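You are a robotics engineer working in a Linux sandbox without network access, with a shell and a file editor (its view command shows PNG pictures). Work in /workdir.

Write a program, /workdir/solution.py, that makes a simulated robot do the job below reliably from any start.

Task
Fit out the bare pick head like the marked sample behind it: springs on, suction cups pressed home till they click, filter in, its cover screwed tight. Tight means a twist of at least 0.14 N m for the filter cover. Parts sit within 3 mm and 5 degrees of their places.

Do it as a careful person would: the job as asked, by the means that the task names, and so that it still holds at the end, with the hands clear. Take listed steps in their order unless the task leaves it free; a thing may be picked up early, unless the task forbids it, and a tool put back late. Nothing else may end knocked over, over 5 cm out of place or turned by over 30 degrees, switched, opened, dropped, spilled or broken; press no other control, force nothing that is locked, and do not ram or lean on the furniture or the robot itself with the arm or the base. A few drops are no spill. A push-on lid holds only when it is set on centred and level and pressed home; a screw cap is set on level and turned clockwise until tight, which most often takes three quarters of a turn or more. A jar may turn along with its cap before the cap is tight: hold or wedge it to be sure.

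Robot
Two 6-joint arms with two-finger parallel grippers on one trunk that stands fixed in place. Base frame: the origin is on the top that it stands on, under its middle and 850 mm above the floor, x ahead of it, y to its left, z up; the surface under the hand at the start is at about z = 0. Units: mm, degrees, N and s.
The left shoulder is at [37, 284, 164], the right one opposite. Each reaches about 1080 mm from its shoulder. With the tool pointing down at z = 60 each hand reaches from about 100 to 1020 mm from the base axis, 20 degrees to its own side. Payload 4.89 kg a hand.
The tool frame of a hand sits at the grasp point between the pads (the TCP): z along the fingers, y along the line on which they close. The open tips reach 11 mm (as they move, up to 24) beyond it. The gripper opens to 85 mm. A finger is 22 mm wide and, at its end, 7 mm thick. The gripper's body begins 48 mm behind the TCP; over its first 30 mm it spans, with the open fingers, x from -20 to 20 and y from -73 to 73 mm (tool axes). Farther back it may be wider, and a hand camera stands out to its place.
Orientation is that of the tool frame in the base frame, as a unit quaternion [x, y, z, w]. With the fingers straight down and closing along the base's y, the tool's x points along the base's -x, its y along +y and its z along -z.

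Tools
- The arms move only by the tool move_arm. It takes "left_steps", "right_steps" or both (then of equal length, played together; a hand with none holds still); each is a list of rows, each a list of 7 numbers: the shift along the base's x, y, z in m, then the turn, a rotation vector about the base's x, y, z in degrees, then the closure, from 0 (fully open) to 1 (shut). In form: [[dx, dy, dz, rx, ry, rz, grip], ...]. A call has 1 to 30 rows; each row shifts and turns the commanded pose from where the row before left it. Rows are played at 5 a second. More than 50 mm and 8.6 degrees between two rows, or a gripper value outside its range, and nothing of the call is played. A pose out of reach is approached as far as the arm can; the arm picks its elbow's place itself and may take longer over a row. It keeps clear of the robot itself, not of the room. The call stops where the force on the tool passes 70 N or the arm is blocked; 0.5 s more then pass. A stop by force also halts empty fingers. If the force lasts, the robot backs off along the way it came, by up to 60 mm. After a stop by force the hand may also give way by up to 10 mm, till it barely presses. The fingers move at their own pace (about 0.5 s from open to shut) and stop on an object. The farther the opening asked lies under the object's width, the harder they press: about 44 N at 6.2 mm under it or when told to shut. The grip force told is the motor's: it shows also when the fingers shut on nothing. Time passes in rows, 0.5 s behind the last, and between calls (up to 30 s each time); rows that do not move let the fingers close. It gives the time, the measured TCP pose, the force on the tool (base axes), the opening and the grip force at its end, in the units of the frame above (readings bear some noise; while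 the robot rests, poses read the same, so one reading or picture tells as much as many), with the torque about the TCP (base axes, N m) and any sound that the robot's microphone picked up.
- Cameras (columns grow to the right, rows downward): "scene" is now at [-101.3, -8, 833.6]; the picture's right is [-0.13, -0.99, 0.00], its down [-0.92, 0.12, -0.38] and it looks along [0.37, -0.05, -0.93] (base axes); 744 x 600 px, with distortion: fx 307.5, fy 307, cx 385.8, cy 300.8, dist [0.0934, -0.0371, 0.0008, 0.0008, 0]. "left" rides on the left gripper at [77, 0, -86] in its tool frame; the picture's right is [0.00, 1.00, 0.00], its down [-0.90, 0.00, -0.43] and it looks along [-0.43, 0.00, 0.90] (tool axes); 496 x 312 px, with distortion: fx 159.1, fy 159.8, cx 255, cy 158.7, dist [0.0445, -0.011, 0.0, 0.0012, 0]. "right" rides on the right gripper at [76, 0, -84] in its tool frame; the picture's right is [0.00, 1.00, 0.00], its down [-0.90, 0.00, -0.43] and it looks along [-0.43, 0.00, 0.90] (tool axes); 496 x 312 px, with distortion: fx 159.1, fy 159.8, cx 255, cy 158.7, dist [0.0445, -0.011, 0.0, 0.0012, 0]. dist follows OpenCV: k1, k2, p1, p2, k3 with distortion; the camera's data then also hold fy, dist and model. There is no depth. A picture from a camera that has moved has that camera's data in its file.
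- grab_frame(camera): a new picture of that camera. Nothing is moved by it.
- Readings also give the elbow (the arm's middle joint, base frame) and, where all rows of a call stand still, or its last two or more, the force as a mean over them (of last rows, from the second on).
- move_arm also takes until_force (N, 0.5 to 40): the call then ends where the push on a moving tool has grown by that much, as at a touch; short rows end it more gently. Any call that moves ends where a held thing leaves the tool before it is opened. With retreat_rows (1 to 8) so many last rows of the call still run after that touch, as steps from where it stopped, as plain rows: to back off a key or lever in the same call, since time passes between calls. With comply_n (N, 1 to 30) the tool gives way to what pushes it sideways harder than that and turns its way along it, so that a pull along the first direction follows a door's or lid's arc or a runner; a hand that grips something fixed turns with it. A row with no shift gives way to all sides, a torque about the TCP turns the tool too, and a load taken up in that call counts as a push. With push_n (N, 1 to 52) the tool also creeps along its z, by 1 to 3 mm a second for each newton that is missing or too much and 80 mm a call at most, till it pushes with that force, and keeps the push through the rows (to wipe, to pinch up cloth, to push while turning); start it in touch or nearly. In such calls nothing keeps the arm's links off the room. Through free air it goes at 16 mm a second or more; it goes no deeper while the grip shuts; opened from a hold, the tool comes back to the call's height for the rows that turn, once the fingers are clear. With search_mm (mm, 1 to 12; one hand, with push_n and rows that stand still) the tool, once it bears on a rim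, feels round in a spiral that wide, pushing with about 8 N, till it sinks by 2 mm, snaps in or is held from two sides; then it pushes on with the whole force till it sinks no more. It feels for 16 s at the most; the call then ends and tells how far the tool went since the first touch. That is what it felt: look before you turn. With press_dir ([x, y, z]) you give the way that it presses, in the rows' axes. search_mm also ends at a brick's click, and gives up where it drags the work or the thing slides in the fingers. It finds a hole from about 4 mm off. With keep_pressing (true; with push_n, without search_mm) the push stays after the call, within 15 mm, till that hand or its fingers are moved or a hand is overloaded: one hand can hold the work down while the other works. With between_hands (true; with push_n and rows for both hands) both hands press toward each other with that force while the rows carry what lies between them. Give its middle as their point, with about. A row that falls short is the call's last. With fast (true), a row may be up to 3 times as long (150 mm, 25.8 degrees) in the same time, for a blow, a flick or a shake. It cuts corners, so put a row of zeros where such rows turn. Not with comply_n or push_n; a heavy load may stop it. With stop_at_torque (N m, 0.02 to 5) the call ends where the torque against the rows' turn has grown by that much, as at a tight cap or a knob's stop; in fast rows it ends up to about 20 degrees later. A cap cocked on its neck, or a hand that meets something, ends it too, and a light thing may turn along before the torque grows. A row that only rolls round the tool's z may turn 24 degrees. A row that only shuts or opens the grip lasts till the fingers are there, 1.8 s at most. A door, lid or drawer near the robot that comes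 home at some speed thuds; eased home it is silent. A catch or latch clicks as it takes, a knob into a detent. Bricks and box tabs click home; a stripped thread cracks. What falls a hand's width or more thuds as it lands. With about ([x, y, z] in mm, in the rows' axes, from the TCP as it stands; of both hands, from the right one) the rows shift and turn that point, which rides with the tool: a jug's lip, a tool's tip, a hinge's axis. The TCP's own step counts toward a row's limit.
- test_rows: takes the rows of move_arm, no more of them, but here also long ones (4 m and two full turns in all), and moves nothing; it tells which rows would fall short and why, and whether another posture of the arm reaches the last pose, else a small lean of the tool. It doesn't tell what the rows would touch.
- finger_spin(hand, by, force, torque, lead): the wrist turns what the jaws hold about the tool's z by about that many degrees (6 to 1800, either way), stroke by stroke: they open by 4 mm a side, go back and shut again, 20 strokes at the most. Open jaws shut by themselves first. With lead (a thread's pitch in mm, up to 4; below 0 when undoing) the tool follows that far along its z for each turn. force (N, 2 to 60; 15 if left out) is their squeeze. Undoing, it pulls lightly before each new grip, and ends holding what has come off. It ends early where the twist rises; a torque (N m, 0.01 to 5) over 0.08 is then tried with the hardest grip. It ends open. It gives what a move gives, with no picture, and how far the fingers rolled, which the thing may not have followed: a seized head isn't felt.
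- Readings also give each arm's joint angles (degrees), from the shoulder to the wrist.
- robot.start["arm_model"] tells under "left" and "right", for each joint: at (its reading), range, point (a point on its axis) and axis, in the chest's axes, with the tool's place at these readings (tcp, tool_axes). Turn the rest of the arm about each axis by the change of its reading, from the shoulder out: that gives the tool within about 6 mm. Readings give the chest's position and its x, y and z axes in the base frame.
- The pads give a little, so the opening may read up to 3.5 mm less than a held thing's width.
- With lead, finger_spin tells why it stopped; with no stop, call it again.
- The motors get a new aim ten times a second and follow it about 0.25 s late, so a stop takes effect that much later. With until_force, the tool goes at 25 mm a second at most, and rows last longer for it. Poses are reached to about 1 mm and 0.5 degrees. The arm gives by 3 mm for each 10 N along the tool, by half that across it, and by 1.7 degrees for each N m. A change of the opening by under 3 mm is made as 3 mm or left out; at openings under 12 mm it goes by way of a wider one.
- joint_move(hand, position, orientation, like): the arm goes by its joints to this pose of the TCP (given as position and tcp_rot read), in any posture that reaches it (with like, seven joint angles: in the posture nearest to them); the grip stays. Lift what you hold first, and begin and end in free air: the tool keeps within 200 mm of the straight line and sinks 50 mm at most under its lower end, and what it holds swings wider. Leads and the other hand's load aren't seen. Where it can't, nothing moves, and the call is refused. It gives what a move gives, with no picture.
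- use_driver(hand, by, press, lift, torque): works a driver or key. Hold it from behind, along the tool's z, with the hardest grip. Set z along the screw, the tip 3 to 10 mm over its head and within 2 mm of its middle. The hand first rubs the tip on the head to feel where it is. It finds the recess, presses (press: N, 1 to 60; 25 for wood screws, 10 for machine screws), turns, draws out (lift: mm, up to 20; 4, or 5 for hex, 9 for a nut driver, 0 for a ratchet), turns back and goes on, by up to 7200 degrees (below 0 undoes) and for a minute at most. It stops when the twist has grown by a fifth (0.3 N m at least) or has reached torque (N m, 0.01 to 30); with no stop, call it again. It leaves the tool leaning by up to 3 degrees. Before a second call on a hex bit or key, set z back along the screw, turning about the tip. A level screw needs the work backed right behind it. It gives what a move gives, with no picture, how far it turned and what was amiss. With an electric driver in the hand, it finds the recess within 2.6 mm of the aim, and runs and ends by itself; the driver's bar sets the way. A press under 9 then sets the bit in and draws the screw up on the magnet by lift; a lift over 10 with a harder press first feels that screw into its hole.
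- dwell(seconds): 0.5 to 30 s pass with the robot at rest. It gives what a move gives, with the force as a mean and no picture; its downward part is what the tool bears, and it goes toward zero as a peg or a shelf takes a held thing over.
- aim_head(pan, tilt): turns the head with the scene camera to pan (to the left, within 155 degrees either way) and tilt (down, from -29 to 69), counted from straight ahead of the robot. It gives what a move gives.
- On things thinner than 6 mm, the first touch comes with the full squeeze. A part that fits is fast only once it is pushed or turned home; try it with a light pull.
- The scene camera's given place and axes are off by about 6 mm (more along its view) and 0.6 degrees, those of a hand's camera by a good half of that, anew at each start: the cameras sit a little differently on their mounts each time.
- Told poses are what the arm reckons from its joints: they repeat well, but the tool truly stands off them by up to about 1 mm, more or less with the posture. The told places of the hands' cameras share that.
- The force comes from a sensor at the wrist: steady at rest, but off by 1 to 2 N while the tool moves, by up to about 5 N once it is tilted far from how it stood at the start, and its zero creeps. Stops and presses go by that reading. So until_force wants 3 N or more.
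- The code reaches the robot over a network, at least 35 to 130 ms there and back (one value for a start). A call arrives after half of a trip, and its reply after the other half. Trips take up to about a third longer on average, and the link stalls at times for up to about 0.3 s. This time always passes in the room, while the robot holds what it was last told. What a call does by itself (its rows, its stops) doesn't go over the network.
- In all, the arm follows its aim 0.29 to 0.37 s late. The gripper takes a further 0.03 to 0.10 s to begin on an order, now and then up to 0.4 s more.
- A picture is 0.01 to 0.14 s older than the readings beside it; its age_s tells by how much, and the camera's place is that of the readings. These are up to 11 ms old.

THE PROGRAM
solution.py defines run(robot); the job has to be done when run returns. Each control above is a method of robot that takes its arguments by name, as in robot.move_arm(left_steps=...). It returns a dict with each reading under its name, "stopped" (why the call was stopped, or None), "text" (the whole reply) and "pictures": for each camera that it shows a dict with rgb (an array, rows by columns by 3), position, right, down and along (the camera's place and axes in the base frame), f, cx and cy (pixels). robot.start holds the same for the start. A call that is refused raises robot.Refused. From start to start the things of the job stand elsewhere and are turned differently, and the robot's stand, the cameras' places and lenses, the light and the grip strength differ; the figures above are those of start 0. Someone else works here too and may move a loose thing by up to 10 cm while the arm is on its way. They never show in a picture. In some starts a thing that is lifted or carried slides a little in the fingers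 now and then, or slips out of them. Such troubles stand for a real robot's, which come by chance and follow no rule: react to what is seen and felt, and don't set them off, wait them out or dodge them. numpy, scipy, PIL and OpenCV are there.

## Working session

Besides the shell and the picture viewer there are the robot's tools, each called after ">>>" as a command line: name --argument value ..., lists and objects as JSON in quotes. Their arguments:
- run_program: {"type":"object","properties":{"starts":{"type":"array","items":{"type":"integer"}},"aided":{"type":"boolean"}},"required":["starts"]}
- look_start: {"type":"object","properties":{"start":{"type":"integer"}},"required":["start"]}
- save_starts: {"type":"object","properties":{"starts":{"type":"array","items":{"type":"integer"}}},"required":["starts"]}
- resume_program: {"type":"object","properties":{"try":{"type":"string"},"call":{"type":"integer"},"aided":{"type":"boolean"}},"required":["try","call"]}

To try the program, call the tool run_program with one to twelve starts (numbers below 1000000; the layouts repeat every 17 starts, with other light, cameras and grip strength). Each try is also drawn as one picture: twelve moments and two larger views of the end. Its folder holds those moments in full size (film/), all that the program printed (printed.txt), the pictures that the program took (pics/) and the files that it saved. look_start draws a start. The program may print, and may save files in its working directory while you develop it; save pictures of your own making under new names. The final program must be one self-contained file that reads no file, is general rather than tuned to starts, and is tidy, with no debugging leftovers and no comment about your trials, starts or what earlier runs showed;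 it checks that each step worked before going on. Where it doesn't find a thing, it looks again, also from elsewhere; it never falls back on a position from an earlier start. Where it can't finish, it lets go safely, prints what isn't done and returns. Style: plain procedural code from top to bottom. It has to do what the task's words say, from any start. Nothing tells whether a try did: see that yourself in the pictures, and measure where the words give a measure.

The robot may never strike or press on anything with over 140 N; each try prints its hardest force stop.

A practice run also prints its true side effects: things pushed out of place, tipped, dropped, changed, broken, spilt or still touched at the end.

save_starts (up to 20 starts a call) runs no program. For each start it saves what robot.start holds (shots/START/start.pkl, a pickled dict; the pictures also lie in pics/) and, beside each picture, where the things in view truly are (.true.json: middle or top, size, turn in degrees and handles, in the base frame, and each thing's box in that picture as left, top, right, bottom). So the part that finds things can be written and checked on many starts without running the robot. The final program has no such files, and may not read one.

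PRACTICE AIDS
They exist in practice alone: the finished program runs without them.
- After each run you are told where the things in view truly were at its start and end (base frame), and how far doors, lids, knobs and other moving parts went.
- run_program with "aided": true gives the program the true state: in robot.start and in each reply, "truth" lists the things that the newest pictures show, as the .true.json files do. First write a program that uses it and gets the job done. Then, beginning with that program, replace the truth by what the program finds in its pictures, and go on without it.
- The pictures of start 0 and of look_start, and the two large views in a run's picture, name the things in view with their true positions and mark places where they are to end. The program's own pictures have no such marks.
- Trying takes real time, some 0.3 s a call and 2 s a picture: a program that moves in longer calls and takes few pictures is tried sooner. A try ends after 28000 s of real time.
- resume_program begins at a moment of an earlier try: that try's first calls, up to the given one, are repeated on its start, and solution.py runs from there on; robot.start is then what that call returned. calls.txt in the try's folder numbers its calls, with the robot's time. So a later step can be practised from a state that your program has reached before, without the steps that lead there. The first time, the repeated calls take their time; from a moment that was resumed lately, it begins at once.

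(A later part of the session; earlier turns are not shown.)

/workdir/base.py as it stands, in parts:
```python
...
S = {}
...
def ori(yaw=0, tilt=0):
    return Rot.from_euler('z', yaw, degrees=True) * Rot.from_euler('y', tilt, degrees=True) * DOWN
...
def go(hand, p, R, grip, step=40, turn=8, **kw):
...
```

```bash
cd /workdir; ls runs/003_start3 runs/003_start3/pics | tr '\n' ' '; head -c 5000 runs/003_start3/printed.txt; grep '^go' runs/003_start3/printed.txt; head -8 runs/003_start3/calls.txt
```

```text
runs/003_start3: calls.txt film film.png pics printed.txt solution.py  runs/003_start3/pics: 000_left.json 000_left.png 000_right.json 000_right.png 000_scene.json 000_scene.png 002_right.json 002_right.png 004_right.json 004_right.png 006_right.json 006_right.png 009_right.json 009_right.png 011_right.json 011_right.png 013_right.json 013_right.png 015_right.json 015_right.png 018_right.json 018_right.png 020_right.json 020_right.png 022_right.json 022_right.png 025_right.json 025_right.png 027_right.json 027_right.png 029_right.json 029_right.png 031_right.json 031_right.png 035_left.json 035_left.png 037_left.json 037_left.png 040_left.json 040_left.png 042_left.json 042_left.png 044_left.json 044_left.png 045_scene.json 045_scene.png dict_keys(['stopped', 'text', 't', 'left_position', 'left_tcp_rot', 'left_contact_force', 'left_moment', 'left_grip_width', 'left_finger_force', 'left_joint angles', 'left_elbow', 'right_position', 'right_tcp_rot', 'right_contact_force', 'right_moment', 'right_grip_width', 'right_finger_force', 'right_joint angles', 'right_elbow', 'chest position', 'chest axes', 'head pan, tilt', 'truth', 'pictures', 'arm_model'])
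go right [275 -30 250] err [-0.5  0.2  0.2] [ 0.   -0.23 -0.11] F [-0.1, 0.0, 0.6] w 85.2 None t 1.5
t: 1.5
left_position: [329.6, 773.4, 292.8]
left_tcp_rot: [0.0, 1.0, 0.0, 0.0]
left_contact_force: [-0.1, -0.1, 0.2]
left_moment: [0.02, -0.01, 0.0]
left_grip_width: 85.2
left_finger_force: 0.0
left_joint angles: [-70.2, -8.8, 0.0, 106.0, 97.2, 90.0, -70.2]
left_elbow: [45.0, 356.0, 584.0]
right_position: [274.5, -29.8, 250.2]
right_tcp_rot: [0.001, 1.0, 0.0, 0.002]
right_contact_force: [-0.1, 0.0, 0.6]
right_moment: [0.02, -0.01, 0.0]
right_grip_width: 85.2
right_finger_force: 0.1
right_joint angles: [43.7, -7.6, 0.0, 111.4, 103.9, 90.1, 43.8]
right_elbow: [14.1, -454.0, 585.0]
right joints allow a turn about the tool's z of: [130.0, -210.0]
chest position: [0.0, -0.1, 164.0]
chest axes: [[1.0, 0.0, 0.0], [0.0, 1.0, 0.0], [0.0, 0.0, 1.0]]
head pan, tilt: [13.2, 66.3]
dict_keys(['stopped', 'text', 't', 'left_position', 'left_tcp_rot', 'left_contact_force', 'left_moment', 'left_grip_width', 'left_finger_force', 'left_joint angles', 'left_elbow', 'right_position', 'right_tcp_rot', 'right_contact_force', 'right_moment', 'right_grip_width', 'right_finger_force', 'right_joint angles', 'right_elbow', "right joints allow a turn about the tool's z of", 'chest position', 'chest axes', 'head pan, tilt', 'truth', 'pictures'])
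dict_keys([])
0.6735990047454834 taken dict_keys(['stopped', 'text', 'taken', 'truth', 'pictures'])
{'name': 'spindle spring', 'centre': [257.0, 447.0, 15.0], 'size': [14.0, 13.0, 30.0], 'yaw': 155.0, 'tilt': 0, 'foot_top_z': [0.0, 30.0]}
{'name': 'spindle spring', 'centre': [146.0, 291.0, 23.0], 'size': [14.0, 13.0, 30.0], 'yaw': 32.0, 'tilt': 0, 'foot_top_z': [8.0, 38.0]}
{'name': 'spindle spring', 'centre': [135.0, 195.0, 23.0], 'size': [14.0, 13.0, 30.0], 'yaw': -91.0, 'tilt': 0, 'foot_top_z': [8.0, 38.0]}
{'name': 'filter cartridge', 'centre': [361.0, 389.0, 13.0], 'size': [18.0, 17.0, 26.0], 'yaw': 165.0, 'tilt': 0, 'foot_top_z': [0.0, 26.0]}
{'name': 'suction cup', 'centre': [115.0, -43.0, 10.0], 'size': [18.0, 18.0, 21.0], 'yaw': -96.0, 'tilt': 0, 'foot_top_z': [0.0, 21.0]}
{'name': 'suction cup', 'centre': [221.0, -132.0, 10.0], 'size': [18.0, 18.0, 21.0], 'yaw': -93.0, 'tilt': 0, 'foot_top_z': [0.0, 21.0]}
{'name': 'suction cup', 'centre': [301.0, -121.0, 10.0], 'size': [18.0, 18.0, 21.0], 'yaw': -72.0, 'tilt': 0, 'foot_top_z': [0.0, 21.0]}
{'name': 'filter cover', 'centre': [352.0, -179.0, 19.0], 'size': [33.0, 33.0, 38.0], 'yaw': -25.0, 'tilt': 0, 'foot_top_z': [0.0, 39.0]}
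{'name': 'bare pick head', 'centre': [275.0, 50.0, 37.0], 'size': [200.0, 44.0, 62.0], 'yaw': -90.0, 'tilt': 0, 'foot_top_z': [6.0, 68.0]}
{'name': 'tarnished contact', 'centre': [430.0, -107.0, 5.0], 'size': [21.0, 24.0, 2.0], 'yaw': -90.0, 'tilt': 0, 'foot_top_z': [4.0, 7.0]}
{'name': 'yellow rework tray', 'centre': [450.0, -90.0, 14.0], 'size': [150.0, 100.0, 28.0], 'yaw': -90.0, 'tilt': 0, 'foot_top_z': [0.0, 28.0]}
{'name': 'tarnished contact', 'centre': [465.0, -41.0, 5.0], 'size': [21.0, 24.0, 2.0], 'yaw': -95.0, 'tilt': 0, 'foot_top_z': [4.0, 7.0]}
{'name': 'tarnished contact', 'centre': [465.0, -75.0, 5.0], 'size': [21.0, 24.0, 2.0], 'yaw': 80.0, 'tilt': 0, 'foot_top_z': [4.0, 7.0]}
{'name': 'tarnished contact', 'centre': [438.0, -139.0, 5.0], 'size': [21.0, 24.0, 2.0], 'yaw': 86.0, 'tilt': 0, 'foot_top_z': [4.0, 7.0]}
{'name': 'start button', 'centre': [462.0, -245.0, 62.0], 'handles': [[462.0, -245.0, 69.0]], 'moves': 'slides', 'axis': [0.0, 0.0, -1.0], 'now': -0.0, 'shut_open': [0.0, 4.0]}
{'name': 'main switch', 'centre': [528.0, -245.0, 66.0], 'handles': [[528.0, -245.0, 73.0]], 'moves': 'turns', 'axis': [0.0, 0.0, -1.0], 'pivot': [528.0, -245.0, 55.0], 'now': 90.0, 'shut_open': [0.0, 90.0]}
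go right [285 -25 110] err [ 0.1 -0.4  0.5] [0.23 0.46 0.  ] F [0.0, 0.2, 0.9] w 85.2 None t 3.1
go right [285  30 110] err [-0.4  0.6  0. ] [-0.34 -0.23 -0.11] F [-0.4, -0.3, 0.4] w 85.2 None t 4.3
go right [275 -25 105] err [0.3 0.1 0.1] [0.12 0.45 0.4 ] F [0.4, -1.0, 0.5] w 85.2 None t 6.0
go right [275  30 105] err [-0.2  0.4 -0.1] [-0.04 -0.17 -0.25] F [0.0, -2.1, 0.4] w 85.2 None t 7.2
go right [275  30 150] err [-0.3 -0.3 -0.5] [ 0.11 -0.34 -0.11] F [-0.4, 0.0, -0.1] w 85.2 None t 9.1
go right [420  90 150] err [ 0.8 -0.1  0.4] [-0.34  0.34  0.46] F [-0.3, -0.2, 0.5] w 85.2 None t 10.6
go right [420  70 125] err [-1.2 -0.2  0.8] [ 0.33 -0.02  0.1 ] F [0.3, -1.3, 0.8] w 85.2 None t 12.4
go right [420  70 160] err [ 0.3 -0.5 -0.8] [ 0.   -0.11 -0.11] F [-0.3, 0.5, 0.1] w 85.2 None t 14.2
go right [ 3go right [275 -30 250] err [-0.5  0.2  0.2] [ 0.   -0.23 -0.11] F [-0.1, 0.0, 0.6] w 85.2 None t 1.5
go right [285 -25 110] err [ 0.1 -0.4  0.5] [0.23 0.46 0.  ] F [0.0, 0.2, 0.9] w 85.2 None t 3.1
go right [285  30 110] err [-0.4  0.6  0. ] [-0.34 -0.23 -0.11] F [-0.4, -0.3, 0.4] w 85.2 None t 4.3
go right [275 -25 105] err [0.3 0.1 0.1] [0.12 0.45 0.4 ] F [0.4, -1.0, 0.5] w 85.2 None t 6.0
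go right [275  30 105] err [-0.2  0.4 -0.1] [-0.04 -0.17 -0.25] F [0.0, -2.1, 0.4] w 85.2 None t 7.2
go right [275  30 150] err [-0.3 -0.3 -0.5] [ 0.11 -0.34 -0.11] F [-0.4, 0.0, -0.1] w 85.2 None t 9.1
go right [420  90 150] err [ 0.8 -0.1  0.4] [-0.34  0.34  0.46] F [-0.3, -0.2, 0.5] w 85.2 None t 10.6
go right [420  70 125] err [-1.2 -0.2  0.8] [ 0.33 -0.02  0.1 ] F [0.3, -1.3, 0.8] w 85.2 None t 12.4
go right [420  70 160] err [ 0.3 -0.5 -0.8] [ 0.   -0.11 -0.11] F [-0.3, 0.5, 0.1] w 85.2 None t 14.2
go right [ 352 -179  160] err [-1.   0.6 -0.4] [ 0.23 -0.23 -0.23] F [0.0, -0.2, 0.1] w 85.2 None t 16.3
go right [ 352 -179   75] err [ 0.2 -0.1 -0.4] [-0.34  0.34  0.23] F [0.3, 0.6, 0.4] w 85.2 None t 17.7
go right [ 301 -121   75] err [ 0.1 -0.6  0.7] [-0.34 -0.34  0.11] F [-0.4, -0.2, 0.1] w 85.2 None t 18.8
go right [ 301 -121   45] err [ 0.3  0.3 -0.4] [ 0.34 -0.11  0.23] F [-0.4, 0.5, 0.3] w 85.2 None t 19.8
go right [ 301 -121  250] err [-0.5  0.4 -0.2] [-0.11  0.34 -0.34] F [0.1, 0.3, -0.2] w 85.2 None t 21.8
go right [ 400 -300  300] err [-0.3 -0.1  0.4] [ 0.23 -0.23  0.23] F [0.1, 0.6, 0.4] w 85.2 None t 23.7
go left [361 389 250] err [-0.7 -0.8  0.2] [0.23 0.   0.  ] F [0.1, -0.1, -0.2] w 85.2 None t 26.4
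go left [361 389  55] err [0.  0.5 0.3] [-0.11  0.11  0.  ] F [0.4, -0.4, -0.3] w 85.2 None t 28.2
go left [361 389 150] err [ 0.   0.2 -0.3] [ 0.   -0.11  0.  ] F [0.4, -0.1, -0.4] w 85.2 None t 29.6
go left [300 300 200] err [-0.5 -0.5 -0.5] [-0.02 -0.11  0.08] F [0.1, -0.1, -0.5] w 85.2 None t 30.9
go left [200 200 200] err [-0.3  0.5  0.3] [-0.11  0.04 -0.13] F [0.5, -0.1, -0.1] w 85.2 None t 32.5
1 1.5 s move_arm
2 1.6 s grab_frame
3 3.1 s move_arm
4 3.1 s grab_frame
5 4.3 s move_arm
6 4.3 s grab_frame
7 6.0 s move_arm
8 6.1 s grab_frame
```

```bash
cd /workdir; cat > sheet.py <<'EOF'
import sys, cv2, glob, numpy as np, os
# usage: sheet.py run out scale cols x0 y0 x1 y1 ids...
run, out, s, cols = sys.argv[1], sys.argv[2], float(sys.argv[3]), int(sys.argv[4])
x0,y0,x1,y1 = map(int, sys.argv[5:9])
ims=[]
for i in sys.argv[9:]:
    f = sorted(glob.glob(f'{run}/pics/{int(i):03d}_*.png'))[0]
    im = cv2.resize(cv2.imread(f)[y0:y1,x0:x1], None, fx=s, fy=s, interpolation=cv2.INTER_CUBIC)
    cv2.putText(im, os.path.basename(f)[:-4], (4,16), 0, 0.55, (0,255,0), 2)
    ims.append(im)
while len(ims)%cols: ims.append(ims[0]*0)
cv2.imwrite(out, np.vstack([np.hstack(ims[i:i+cols]) for i in range(0,len(ims),cols)]))
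EOF
python3 sheet.py runs/003_start3 view/a.png 1.5 2 0 0 496 312 4 6 9 11 15 18;  python3 sheet.py runs/003_start3 view/b.png 1.5 2 0 0 496 312 25 27 29 37 42 44
```

```text
(no output)
```

View /workdir/view/a.png

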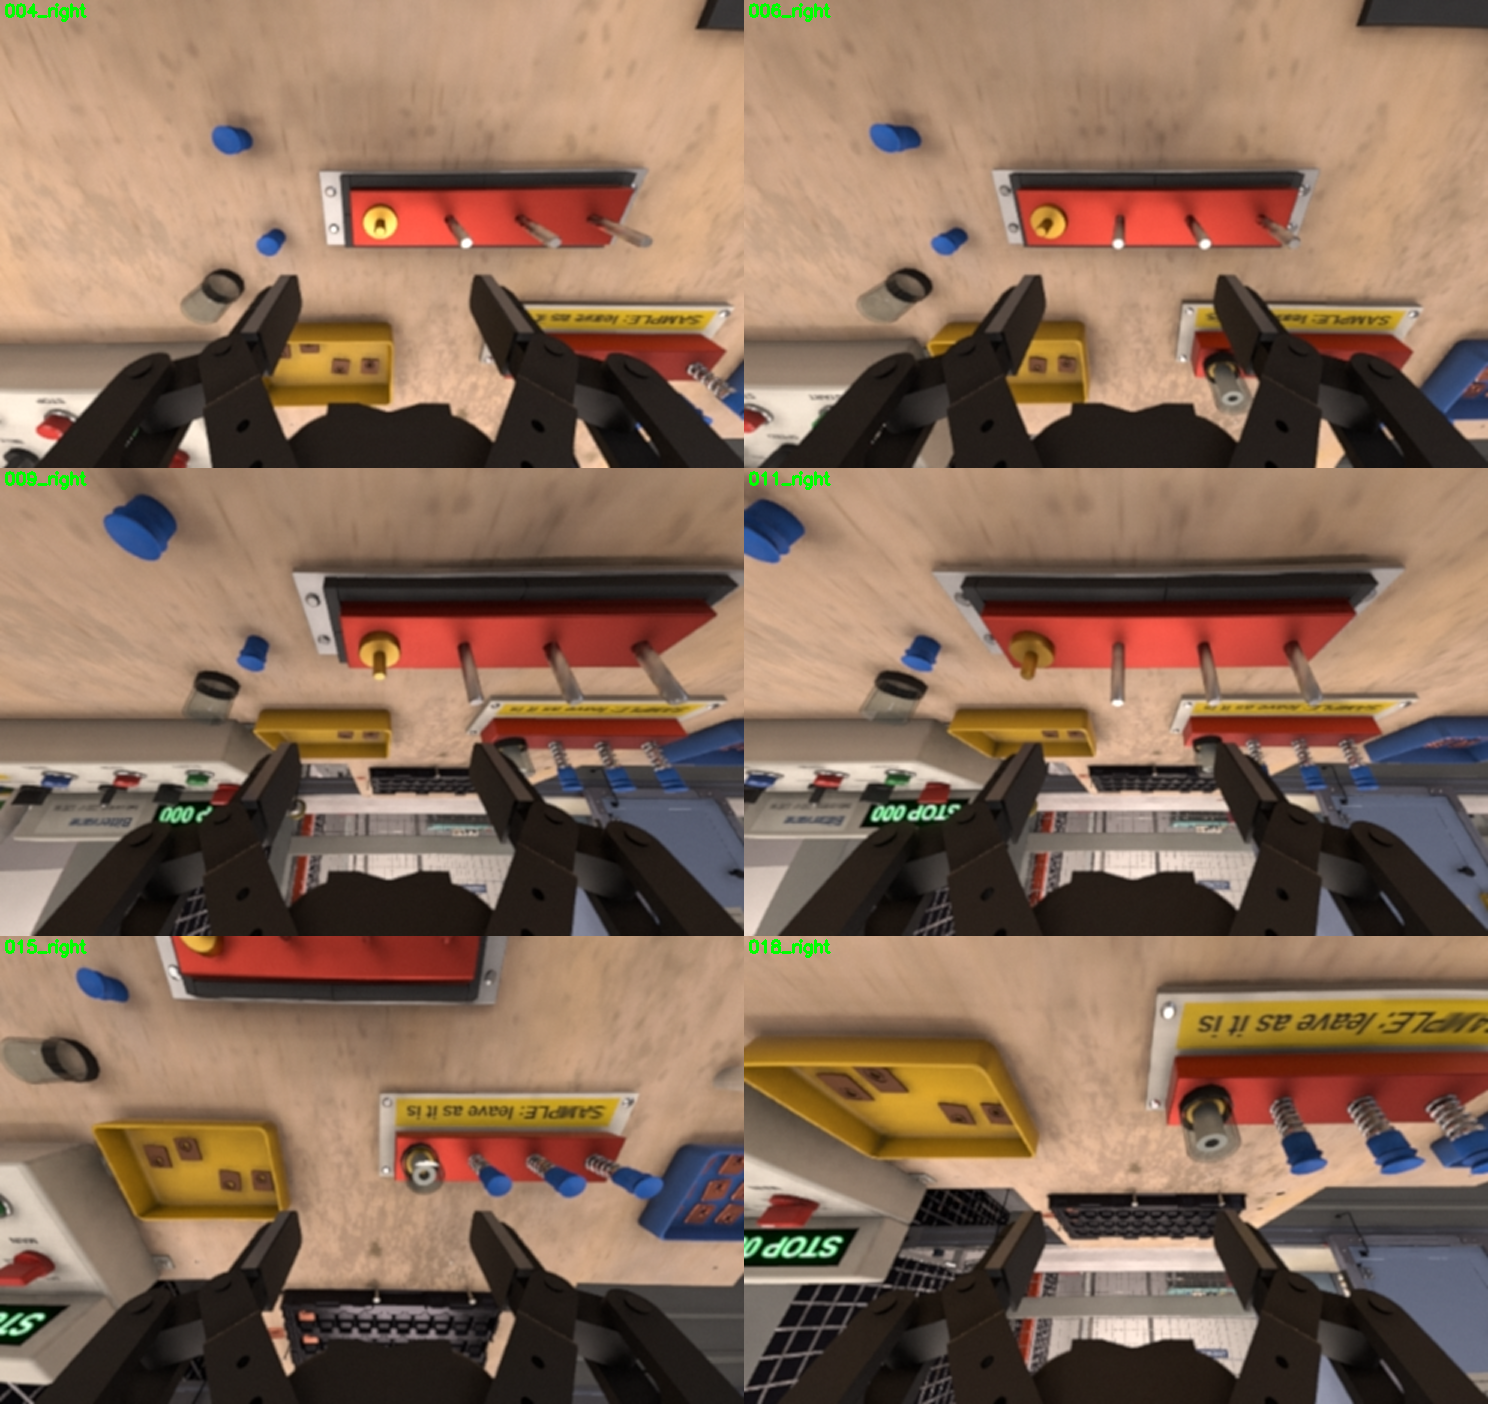

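View /workdir/view/b.png

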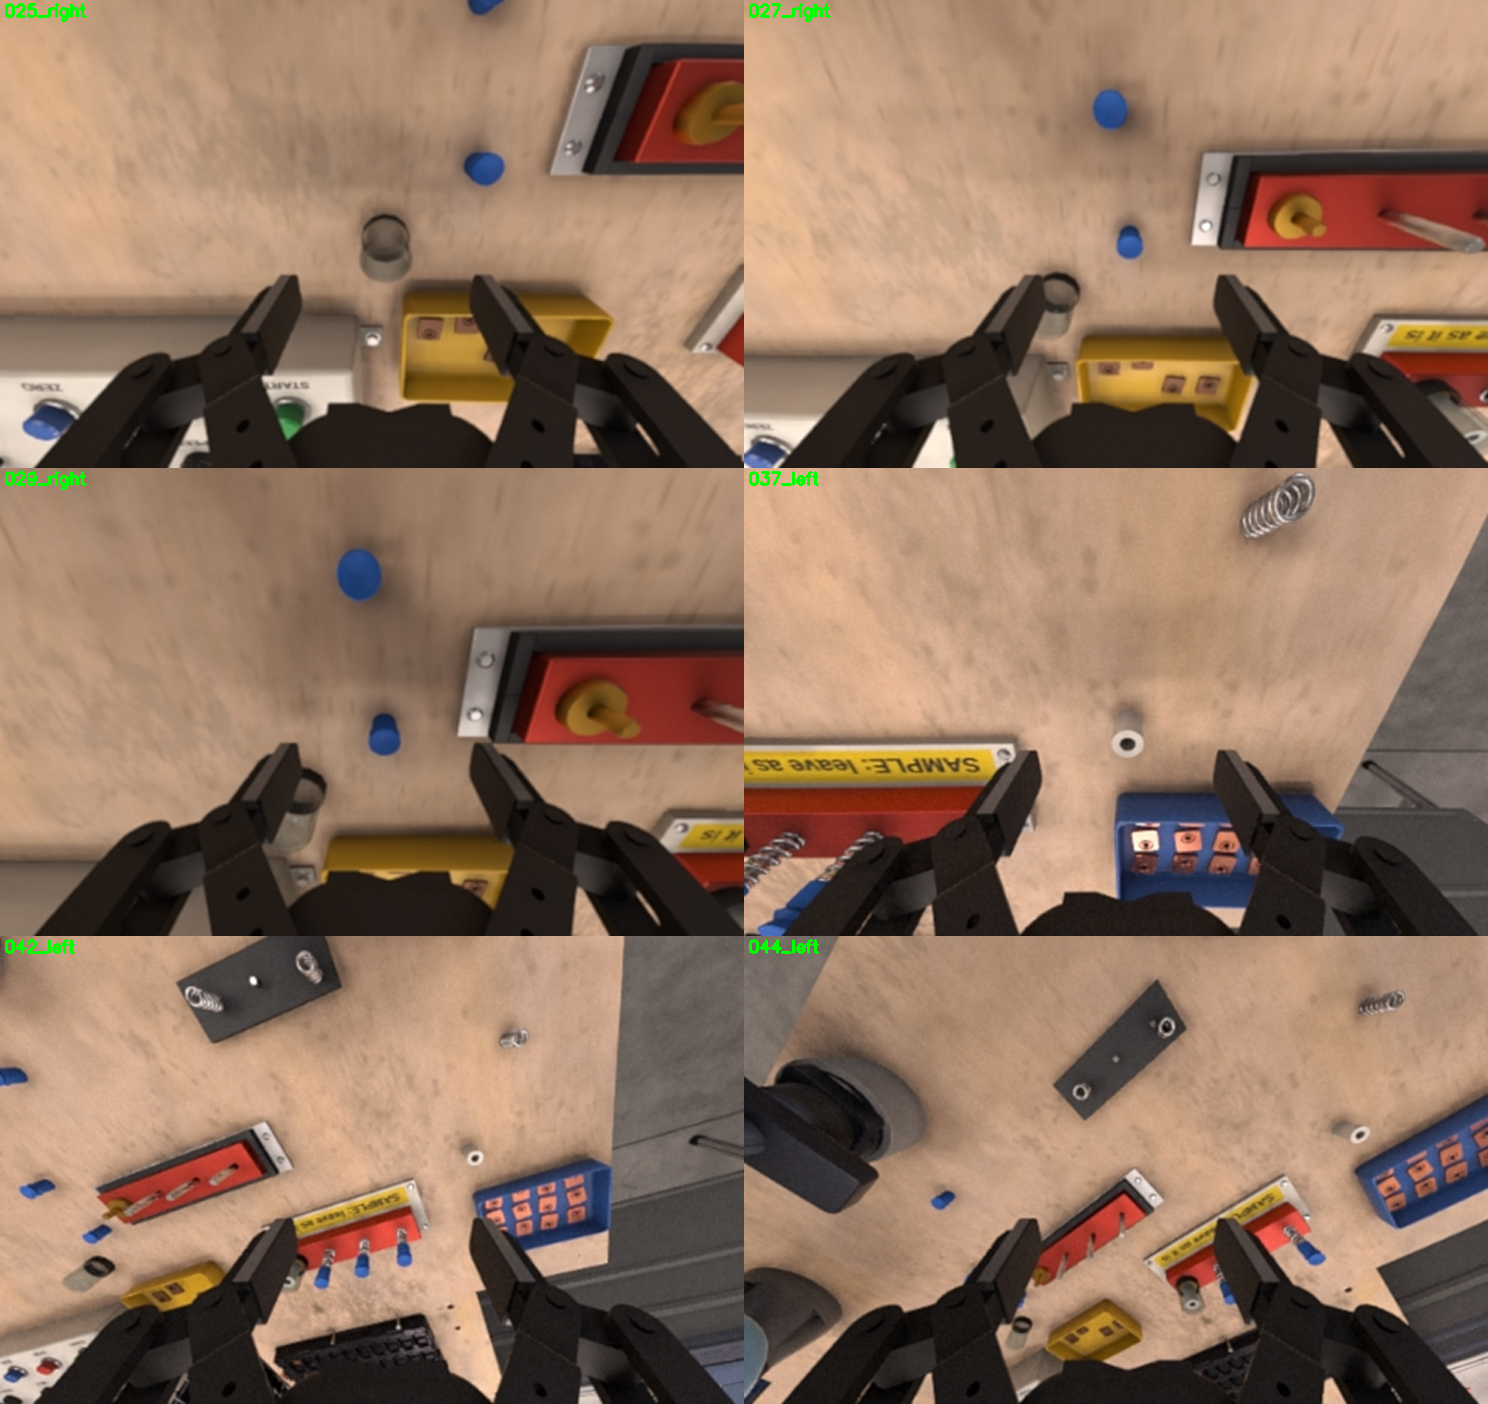

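```bash
cd /workdir; python3 - <<'EOF'
import cv2, numpy as np
def c(i,x0,y0,w,h,s):
    import glob
    im=cv2.imread(glob.glob(f'runs/003_start3/pics/{i:03d}_*.png')[0])[y0:y0+h,x0:x0+w]
    return cv2.resize(im,None,fx=s,fy=s,interpolation=cv2.INTER_CUBIC)
a=np.hstack([c(9,215,70,125,95,6),c(18,275,75,125,95,6)])
b=np.hstack([c(9,60,0,125,95,6)[:, :500],c(9,115,95,83,63,9)[:567,:500].repeat(1,0) if 0 else cv2.resize(c(9,115,95,80,90,6),(500,570)), cv2.resize(c(37,320,0,70,70,8),(500,570))])
cv2.imwrite('view/a.png',np.vstack([a,b]))
EOF
```

```text
(no output)
```

View /workdir/view/a.png

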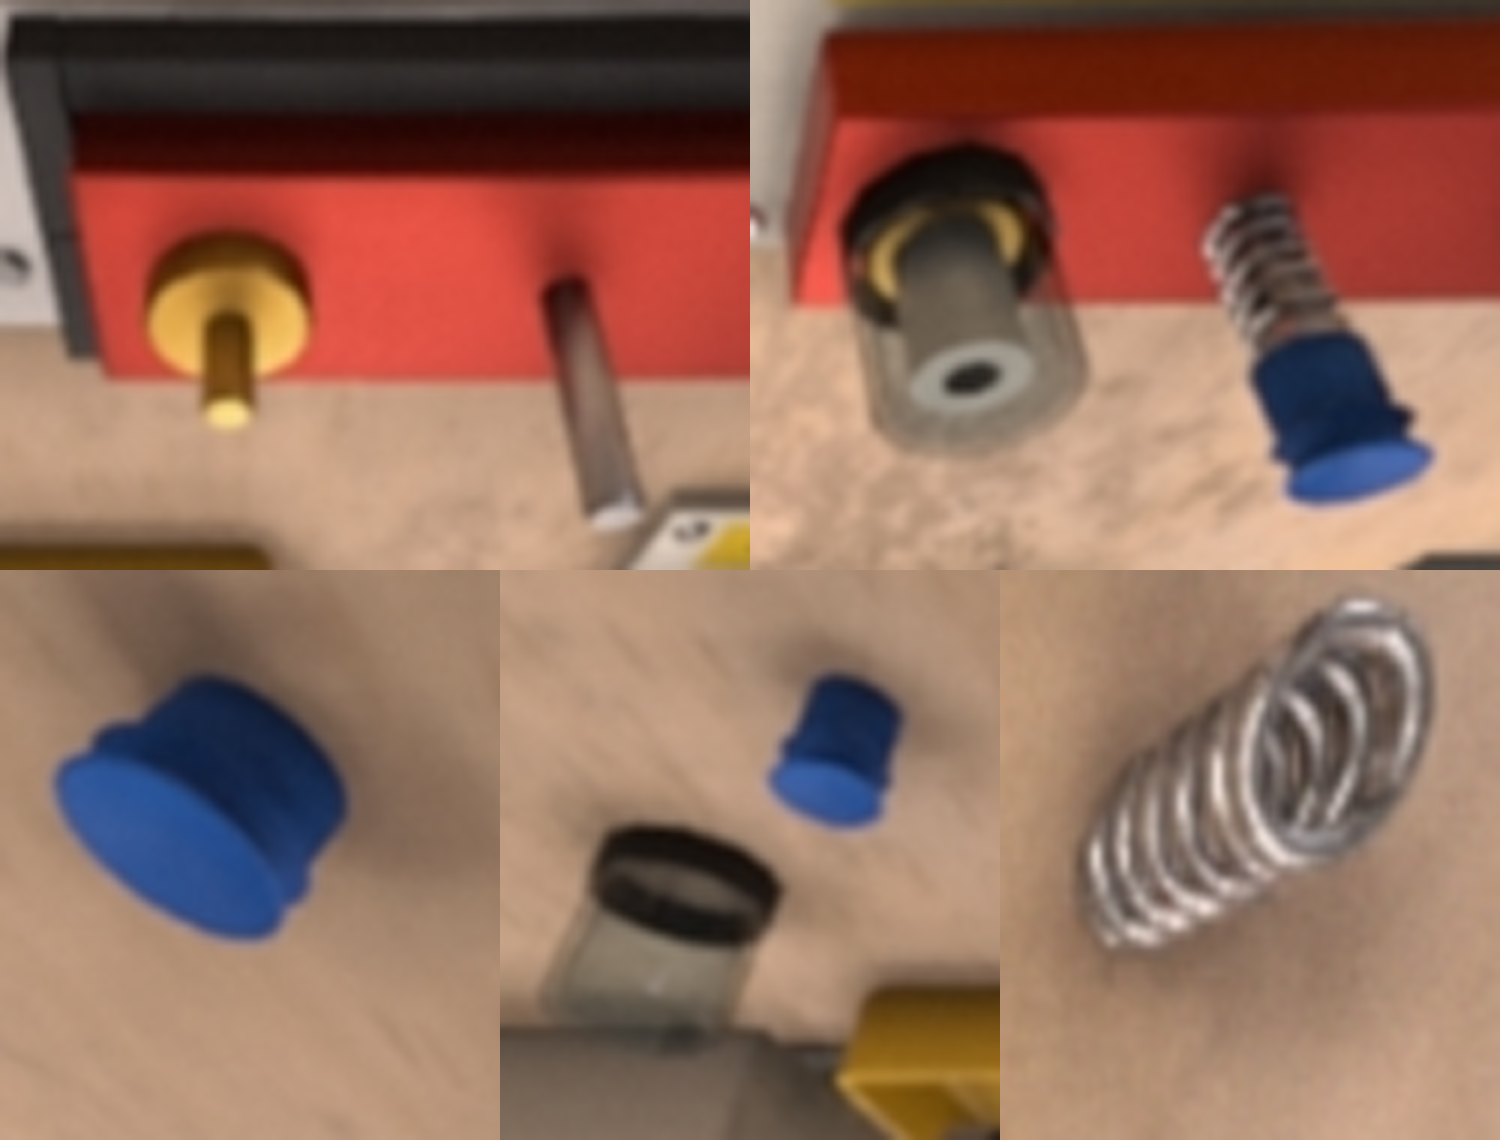

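View /workdir/runs/003_start3/film.png

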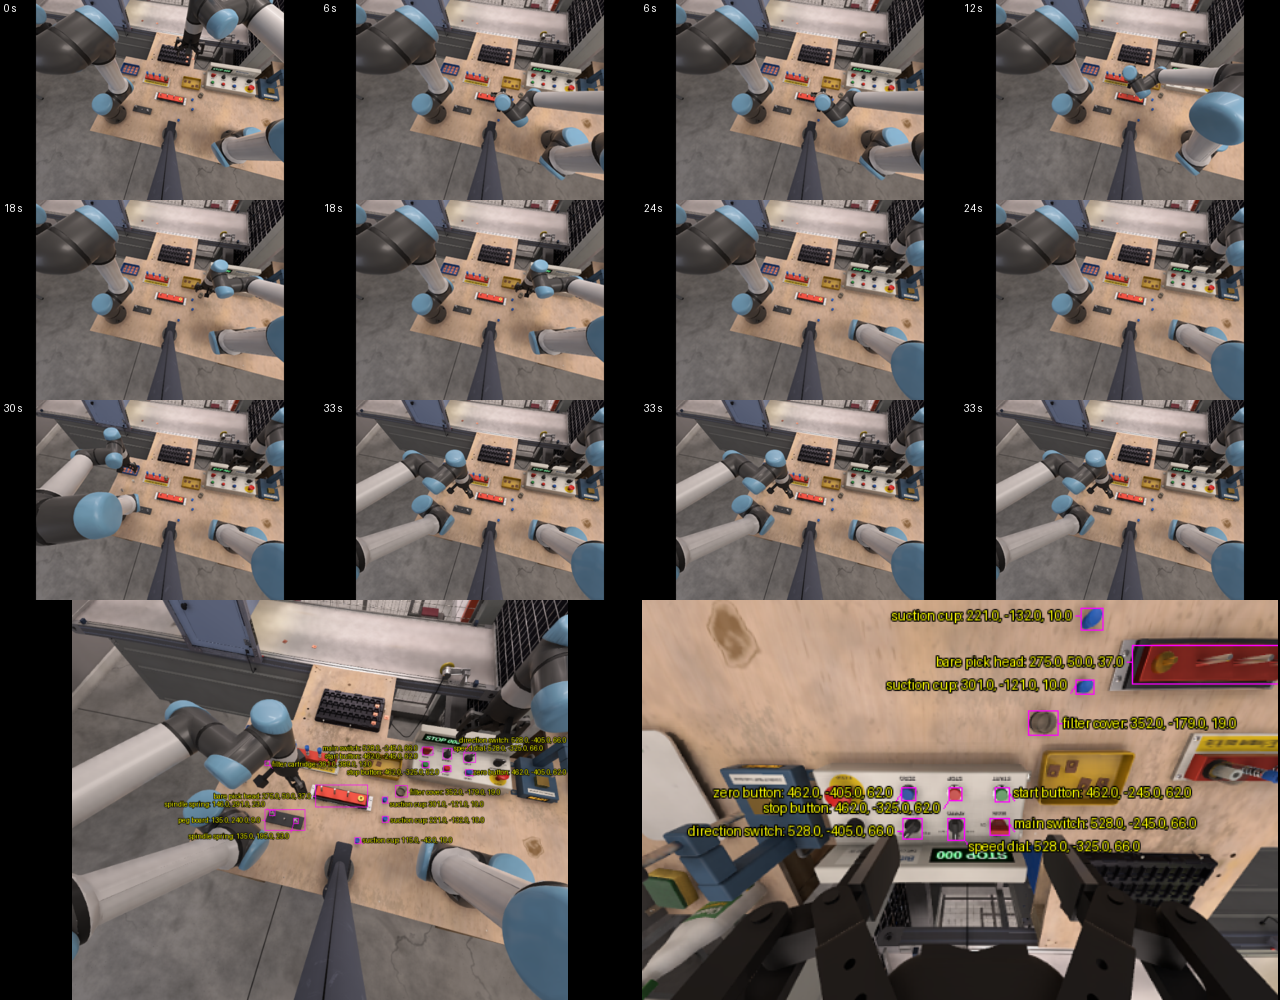

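```bash
cd /workdir; cat base.py > solution.py; cat >> solution.py <<'EOF'
def run(robot):
    S['robot'] = robot; S['r'] = robot.start
    log = []
    def snap(hand, tag):
        g = robot.grab_frame(camera=hand)
        p = dict(g['pictures'][hand]); p['hand'] = hand; p['tag'] = tag; p['r'] = {k: v for k, v in S['r'].items() if k not in ('pictures', 'text', 'arm_model')}
        p['truth'] = g.get('truth')
        log.append(p)
    go('right', [275, -30, 250], ori(), 0); snap('right', 'x')
    head = [t for t in log[-1]['truth'] if t['name'] == 'bare pick head'][0]['centre']
    hy = head[1]
    for hand in ['right', 'left']:
        go(hand, [275, hy, 250], ori(), 0)
        for yaw, dy, z, tilt in [(0, 0, 150, 0), (0, 0, 105, 0), (0, -50, 105, 0), (0, 50, 105, 0), (60, 0, 105, 0), (90, 0, 105, 0), (30, 0, 105, 0), (-30, 0, 105, 0), (-60, 0, 105, 0), (-90, 0, 105, 0), (0, 0, 110, -25), (0, 0, 130, 20)]:
            go(hand, [275, hy + dy, z], ori(yaw, tilt), 0); snap(hand, 'cal')
        go(hand, [275, hy, 130], ori(), 0)
        if hand == 'right':
            for d in [0, 0, 0.1, 0.1, 0.2, 0.2, -0.2, -0.4, 0.5, 1, -1, 5, -5, 0]:
                r = robot.move_arm(right_steps=[[d / 1000, 0, 0, 0, 0, 0, 0]]); S['r'] = r
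                print(d, r['right_position'], r['right_tcp_rot'], r['t'])
            r = robot.dwell(seconds=1); print(r['right_position'], r['right_tcp_rot'], r['t'])
            for i in range(4): go(hand, [285, hy, 130], ori(), 0)
        go(hand, [180, hy * 0 + (-150 if hand == 'right' else 150), 200], ori(), 0)
        for g in [0, 0.25, 0.5, 0.6, 0.7, 0.8, 0.85, 1.0, 0]:
            r = robot.move_arm(**{hand + '_steps': [[0, 0, 0, 0, 0, 0, g]]}); S['r'] = r
            print('grip', g, r[hand + '_grip_width'], r[hand + '_finger_force'], r['t']); snap(hand, 'grip')
        go(hand, [400, -350 if hand == 'right' else 350, 300], ori(), 0)
    pickle.dump(log, open('log.pkl', 'wb'))
EOF
```

```text
(no output)
```

>>> run_program --starts '[4]' --aided true

```text
start 4: the program ran to its end; ended at 106 s after 113 calls; force stops 0; side effects: none; picture: runs/004_start4/film.png
truly, at the start (base frame, mm): spindle spring middle [239.0, 260.0, 23.0], turned -114.0 degrees; spindle spring middle [217.0, 204.0, 23.0], turned -105.0 degrees; spindle spring middle [203.0, 177.0, 23.0], turned -114.0 degrees; filter cartridge middle [314.0, 189.0, 13.0], turned -94.0 degrees; suction cup middle [186.0, -106.0, 10.0], turned -123.0 degrees; suction cup middle [236.0, -235.0, 10.0], turned -96.0 degrees; suction cup middle [199.0, -247.0, 10.0], turned 103.0 degrees; filter cover middle [271.0, -189.0, 19.0], turned 171.0 degrees; main switch middle [528.0, -295.0, 66.0], turned to 90.0 degrees (shut 0.0, open 90.0); start button middle [462.0, -295.0, 62.0], slid to -0.0 (shut 0.0, open 4.0); copper contact middle [500.0, 354.0, 5.0], turned 81.0 degrees; copper contact middle [500.0, 388.0, 5.0], turned -95.0 degrees; copper contact middle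 [500.0, 421.0, 5.0], turned 81.0 degrees; speed dial middle [528.0, -375.0, 66.0], turned to 0.0 degrees (shut -60.0, open 60.0); copper contact middle [470.0, 354.0, 5.0], turned 97.0 degrees; copper contact middle [470.0, 389.0, 5.0], turned -81.0 degrees
truly, at the end (base frame, mm): spindle spring middle [239.0, 260.0, 23.0], turned -114.0 degrees; spindle spring middle [217.0, 204.0, 23.0], turned -105.0 degrees; spindle spring middle [203.0, 177.0, 23.0], turned -114.0 degrees; filter cartridge middle [314.0, 189.0, 13.0], turned -94.0 degrees; suction cup middle [186.0, -106.0, 10.0], turned -123.0 degrees; suction cup middle [236.0, -235.0, 10.0], turned -96.0 degrees; suction cup middle [199.0, -247.0, 10.0], turned 103.0 degrees; filter cover middle [271.0, -189.0, 19.0], turned 171.0 degrees; stop button middle [462.0, -375.0, 62.0], slid to -0.0 (shut 0.0, open 4.0); start button middle [462.0, -295.0, 62.0], slid to -0.0 (shut 0.0, open 4.0); zero button middle [462.0, -455.0, 62.0], slid to -0.0 (shut 0.0, open 4.0); speed dial middle [528.0, -375.0, 66.0], turned to 0.0 degrees (shut -60.0, open 60.0); main switch middle [528.0, -295.0, 66.0], turned to 90.0 degrees (shut 0.0, open 90.0); direction switch middle [528.0, -455.0, 66.0], turned to 45.0 degrees (shut -45.0, open 45.0); copper contact middle [440.0, 356.0, 5.0], turned 81.0 degrees; copper contact middle [440.0, 390.0, 5.0], turned -92.0 degrees
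truly, parts that move: main switch turns from 0 (shut) to 90 (open) degrees: 90 at the start, 90 to 90 on the way, 90 at the end; start button slides from 0 (shut) to 4 (open) mm: -0 at the start, -0 to -0 on the way, -0 at the end; speed dial turns from -60 (shut) to 60 (open) degrees: 0 at the start, 0 to 0 on the way, 0 at the end; stop button slides from 0 (shut) to 4 (open) mm: -0 at the start, -0 to -0 on the way, -0 at the end; zero button slides from 0 (shut) to 4 (open) mm: -0 at the start, -0 to -0 on the way, -0 at the end; direction switch turns from -45 (shut) to 45 (open) degrees: 45 at the start, 45 to 45 on the way, 45 at the end; emergency stop slides from 0 (shut) to 8 (open) mm: 0 at the start, 0 to 0 on the way, 0 at the end
.7
go right [285.   0. 130.] err [ 0.1 -0.1  0.1] [-0.11  0.11  0.11] F [-0.7, 0.5, -0.3] w 85.2 None t 45.7
go right [285.   0. 130.] err [ 0.   0.4 -0.9] [ 0.23  0.23 -0.34] F [-0.4, 0.6, 0.2] w 85.2 None t 46.6
go right [ 180. -150.  200.] err [-0.3 -0.7 -0.2] [ 0.34 -0.23 -0.23] F [-0.2, 0.6, 0.8] w 85.2 None t 48.4
grip 0 85.2 0.1 49.3
grip 0.25 64.0 0.0 50.5
grip 0.5 42.0 0.1 51.8
grip 0.6 34.1 0.0 53.0
grip 0.7 25.2 0.0 54.4
grip 0.8 17.2 0.0 55.6
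grip 0.85 13.3 0.1 56.9
grip 1.0 0.0 27.4 58.1
grip 0 85.2 0.1 59.6
go right [ 400 -350  300] err [-0.1  0.4 -0.2] [-0.11  0.   -0.23] F [-0.3, 0.6, -0.2] w 85.2 None t 62.0
go left [275.   0. 250.] err [-0.1 -0.  -1. ] [ 0.11 -0.11  0.  ] F [-0.1, -0.6, -0.1] w 85.2 None t 65.3
go left [275.   0. 150.] err [-0.7 -0.2  0.2] [0.   0.11 0.  ] F [-0.2, -0.3, -0.2] w 85.2 None t 66.7
go left [275.   0. 105.] err [ 0.4  0.9 -0.1] [0.   0.11 0.  ] F [-0.2, -0.3, -0.3] w 85.2 None t 67.9
go left [275. -50. 105.] err [-0.2 -0.3  0.1] [0.11 0.   0.  ] F [-0.8, 0.2, -0.6] w 85.2 None t 69.2
go left [275.  50. 105.] err [-0.3 -0.4  0.5] [-0.34  0.    0.  ] F [-0.2, -0.3, 0.0] w 85.2 None t 70.6
go left [275.   0. 105.] err [ 0.3 -0.1 -0.6] [0.   0.   0.26] F [0.3, -0.4, -0.4] w 85.2 None t 73.0
go left [275.   0. 105.] err [0.2 0.3 0.3] [ 0.    0.   -0.32] F [0.1, -0.3, -0.6] w 85.2 None t 74.7
go left [275.   0. 105.] err [0.  0.3 0.2] [-0.11 -0.03  0.13] F [-0.3, -0.3, -0.2] w 85.2 None t 77.2
go left [275.   0. 105.] err [ 0.   0.4 -0.1] [-0.14 -0.08 -0.02] F [-0.2, -0.3, -1.2] w 85.2 None t 79.6
go left [275.   0. 105.] err [ 0.3  0.2 -0.5] [ 0.04 -0.16 -0.1 ] F [-0.4, -0.3, -0.6] w 85.2 None t 81.2
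go left [275.   0. 105.] err [-0.4 -0.5  0. ] [ 0.   -0.16  0.16] F [-0.2, -0.3, -0.3] w 85.2 None t 82.8
go left [275.   0. 110.] err [-0.3 -0.2  0.1] [0.   0.04 0.  ] F [-0.2, -1.2, 0.6] w 85.2 None t 86.1
go left [275.   0. 130.] err [ 0.2 -0.3  0.1] [-0.4  -0.3  -0.28] F [-0.1, 0.3, -2.1] w 85.2 None t 88.1
go left [275.   0. 130.] err [0.3 0.1 0.4] [0.11 0.34 0.23] F [0.1, -0.5, -0.7] w 85.2 None t 89.5
go left [180. 150. 200.] err [-0.8 -0.3 -0.7] [-0.23  0.    0.23] F [0.0, -0.8, -0.7] w 85.2 None t 91.3
grip 0 85.2 0.0 92.3
grip 0.25 64.4 0.0 93.5
grip 0.5 42.4 0.0 94.7
grip 0.6 34.5 0.1 96.4
grip 0.7 25.2 0.2 97.6
grip 0.8 17.2 0.1 98.9
grip 0.85 12.3 0.1 100.1
grip 1.0 0.0 26.2 101.3
grip 0 85.2 0.0 103.0
go left [400 350 300] err [ 0.2 -0.2  0. ] [ 0.    0.11 -0.34] F [-0.7, -0.5, -1.1] w 85.2 None t 105.6
```

```bash
cd /workdir; ls runs/004_start4 . ; sed -n 15,36p runs/004_start4/printed.txt; python3 - <<'EOF'
import pickle
for s in range(17):
    d=pickle.load(open(f'shots/{s}/start.pkl','rb'))
    import numpy as np
    from scipy.spatial.transform import Rotation as Rot
    o=[]
    for h in ['left','right']:
        p=d['pictures'][h]; R=Rot.from_quat(d[h+'_tcp_rot'])
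        o.append((np.round(R.inv().apply(p['position']-np.array(d[h+'_position'])),1), p['f'],p['fy'],p['cx'],p['cy'],p['dist']))
    if s<5: print(s,o, d['pictures']['scene']['f'], d['pictures']['scene']['cx'])
EOF
```

```text
.:
base.py
pics
runs
sheet.py
shots
solution.py
start0
view
zoom.py

runs/004_start4:
calls.txt
film
film.png
log.pkl
pics
printed.txt
solution.py
go right [275.   0. 130.] err [ 0.1 -0.2  0.4] [0.34 0.23 0.11] F [-0.1, 0.2, -0.4] w 85.2 None t 28.0
0 [275.2, -0.2, 130.2] [-0.001, 1.0, 0.003, -0.002] 28.9
0 [275.2, -0.2, 130.2] [-0.001, 1.0, 0.003, -0.002] 29.9
0.1 [275.2, -0.2, 130.2] [-0.001, 1.0, 0.003, -0.002] 30.8
0.1 [275.2, -0.2, 130.2] [-0.001, 1.0, 0.003, -0.002] 31.8
0.2 [275.2, -0.2, 130.2] [-0.001, 1.0, 0.003, -0.002] 32.7
0.2 [275.2, -0.2, 130.2] [-0.001, 1.0, 0.003, -0.002] 33.6
-0.2 [275.2, -0.2, 130.2] [-0.001, 1.0, 0.003, -0.002] 34.6
-0.4 [275.2, -0.2, 130.2] [-0.001, 1.0, 0.003, -0.002] 35.5
0.5 [275.2, -0.2, 130.2] [-0.001, 1.0, 0.003, -0.002] 36.5
1 [276.0, 0.0, 130.0] [-0.001, 1.0, 0.003, -0.002] 37.5
-1 [276.0, 0.1, 130.0] [-0.001, 1.0, 0.003, -0.002] 38.4
5 [280.3, -0.2, 130.0] [-0.001, 1.0, 0.003, -0.002] 39.3
-5 [275.3, 0.1, 130.0] [-0.001, 1.0, 0.003, -0.001] 40.3
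0 [275.2, 0.2, 130.0] [-0.001, 1.0, 0.003, -0.002] 41.2
[275.2, 0.2, 130.0] [-0.001, 1.0, 0.003, -0.002] 42.8
go right [285.   0. 130.] err [ 0.1 -0.1  0.2] [-0.11  0.11  0.11] F [-0.6, 0.1, 0.2] w 85.2 None t 43.8
go right [285.   0. 130.] err [ 0.1 -0.3  0. ] [-0.11 -0.46  0.11] F [-0.9, 0.7, -0.1] w 85.2 None t 44.7
go right [285.   0. 130.] err [ 0.1 -0.1  0.1] [-0.11  0.11  0.11] F [-0.7, 0.5, -0.3] w 85.2 None t 45.7
go right [285.   0. 130.] err [ 0.   0.4 -0.9] [ 0.23  0.23 -0.34] F [-0.4, 0.6, 0.2] w 85.2 None t 46.6
go right [ 180. -150.  200.] err [-0.3 -0.7 -0.2] [ 0.34 -0.23 -0.23] F [-0.2, 0.6, 0.8] w 85.2 None t 48.4
grip 0 85.2 0.1 49.3
0 [(array([ 77. ,   0. , -85.9]), 159.1, 159.8, 255.0, 158.7, array([ 0.0445, -0.011 ,  0.    ,  0.0012,  0.    ])), (array([ 76.6,  -0. , -84.6]), 159.1, 159.8, 255.0, 158.7, array([ 0.0445, -0.011 ,  0.    ,  0.0012,  0.    ]))] 307.5 385.8
1 [(array([ 76.6,  -0.1, -85.7]), 159.1, 159.8, 255.0, 158.7, array([ 0.0445, -0.011 ,  0.    ,  0.0012,  0.    ])), (array([ 76.3,   0.1, -86.7]), 159.1, 159.8, 255.0, 158.7, array([ 0.0445, -0.011 ,  0.    ,  0.0012,  0.    ]))] 312.9 385.8
2 [(array([ 77.3,   0.2, -85.7]), 159.1, 159.8, 255.0, 158.7, array([ 0.0445, -0.011 ,  0.    ,  0.0012,  0.    ])), (array([ 77.3,  -0.6, -87. ]), 159.1, 159.8, 255.0, 158.7, array([ 0.0445, -0.011 ,  0.    ,  0.0012,  0.    ]))] 338.6 385.8
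3 [(array([ 76.9,  -0.2, -86.1]), 159.1, 159.8, 255.0, 158.7, array([ 0.0445, -0.011 ,  0.    ,  0.0012,  0.    ])), (array([ 77.3,  -0.4, -87.3]), 159.1, 159.8, 255.0, 158.7, array([ 0.0445, -0.011 ,  0.    ,  0.0012,  0.    ]))] 343.4 385.8
4 [(array([ 77.1,   0.1, -86. ]), 159.1, 159.8, 255.0, 158.7, array([ 0.0445, -0.011 ,  0.    ,  0.0012,  0.    ])), (array([ 77.7,   0.4, -87. ]), 159.1, 159.8, 255.0, 158.7, array([ 0.0445, -0.011 ,  0.    ,  0.0012,  0.    ]))] 340.8 385.8
```

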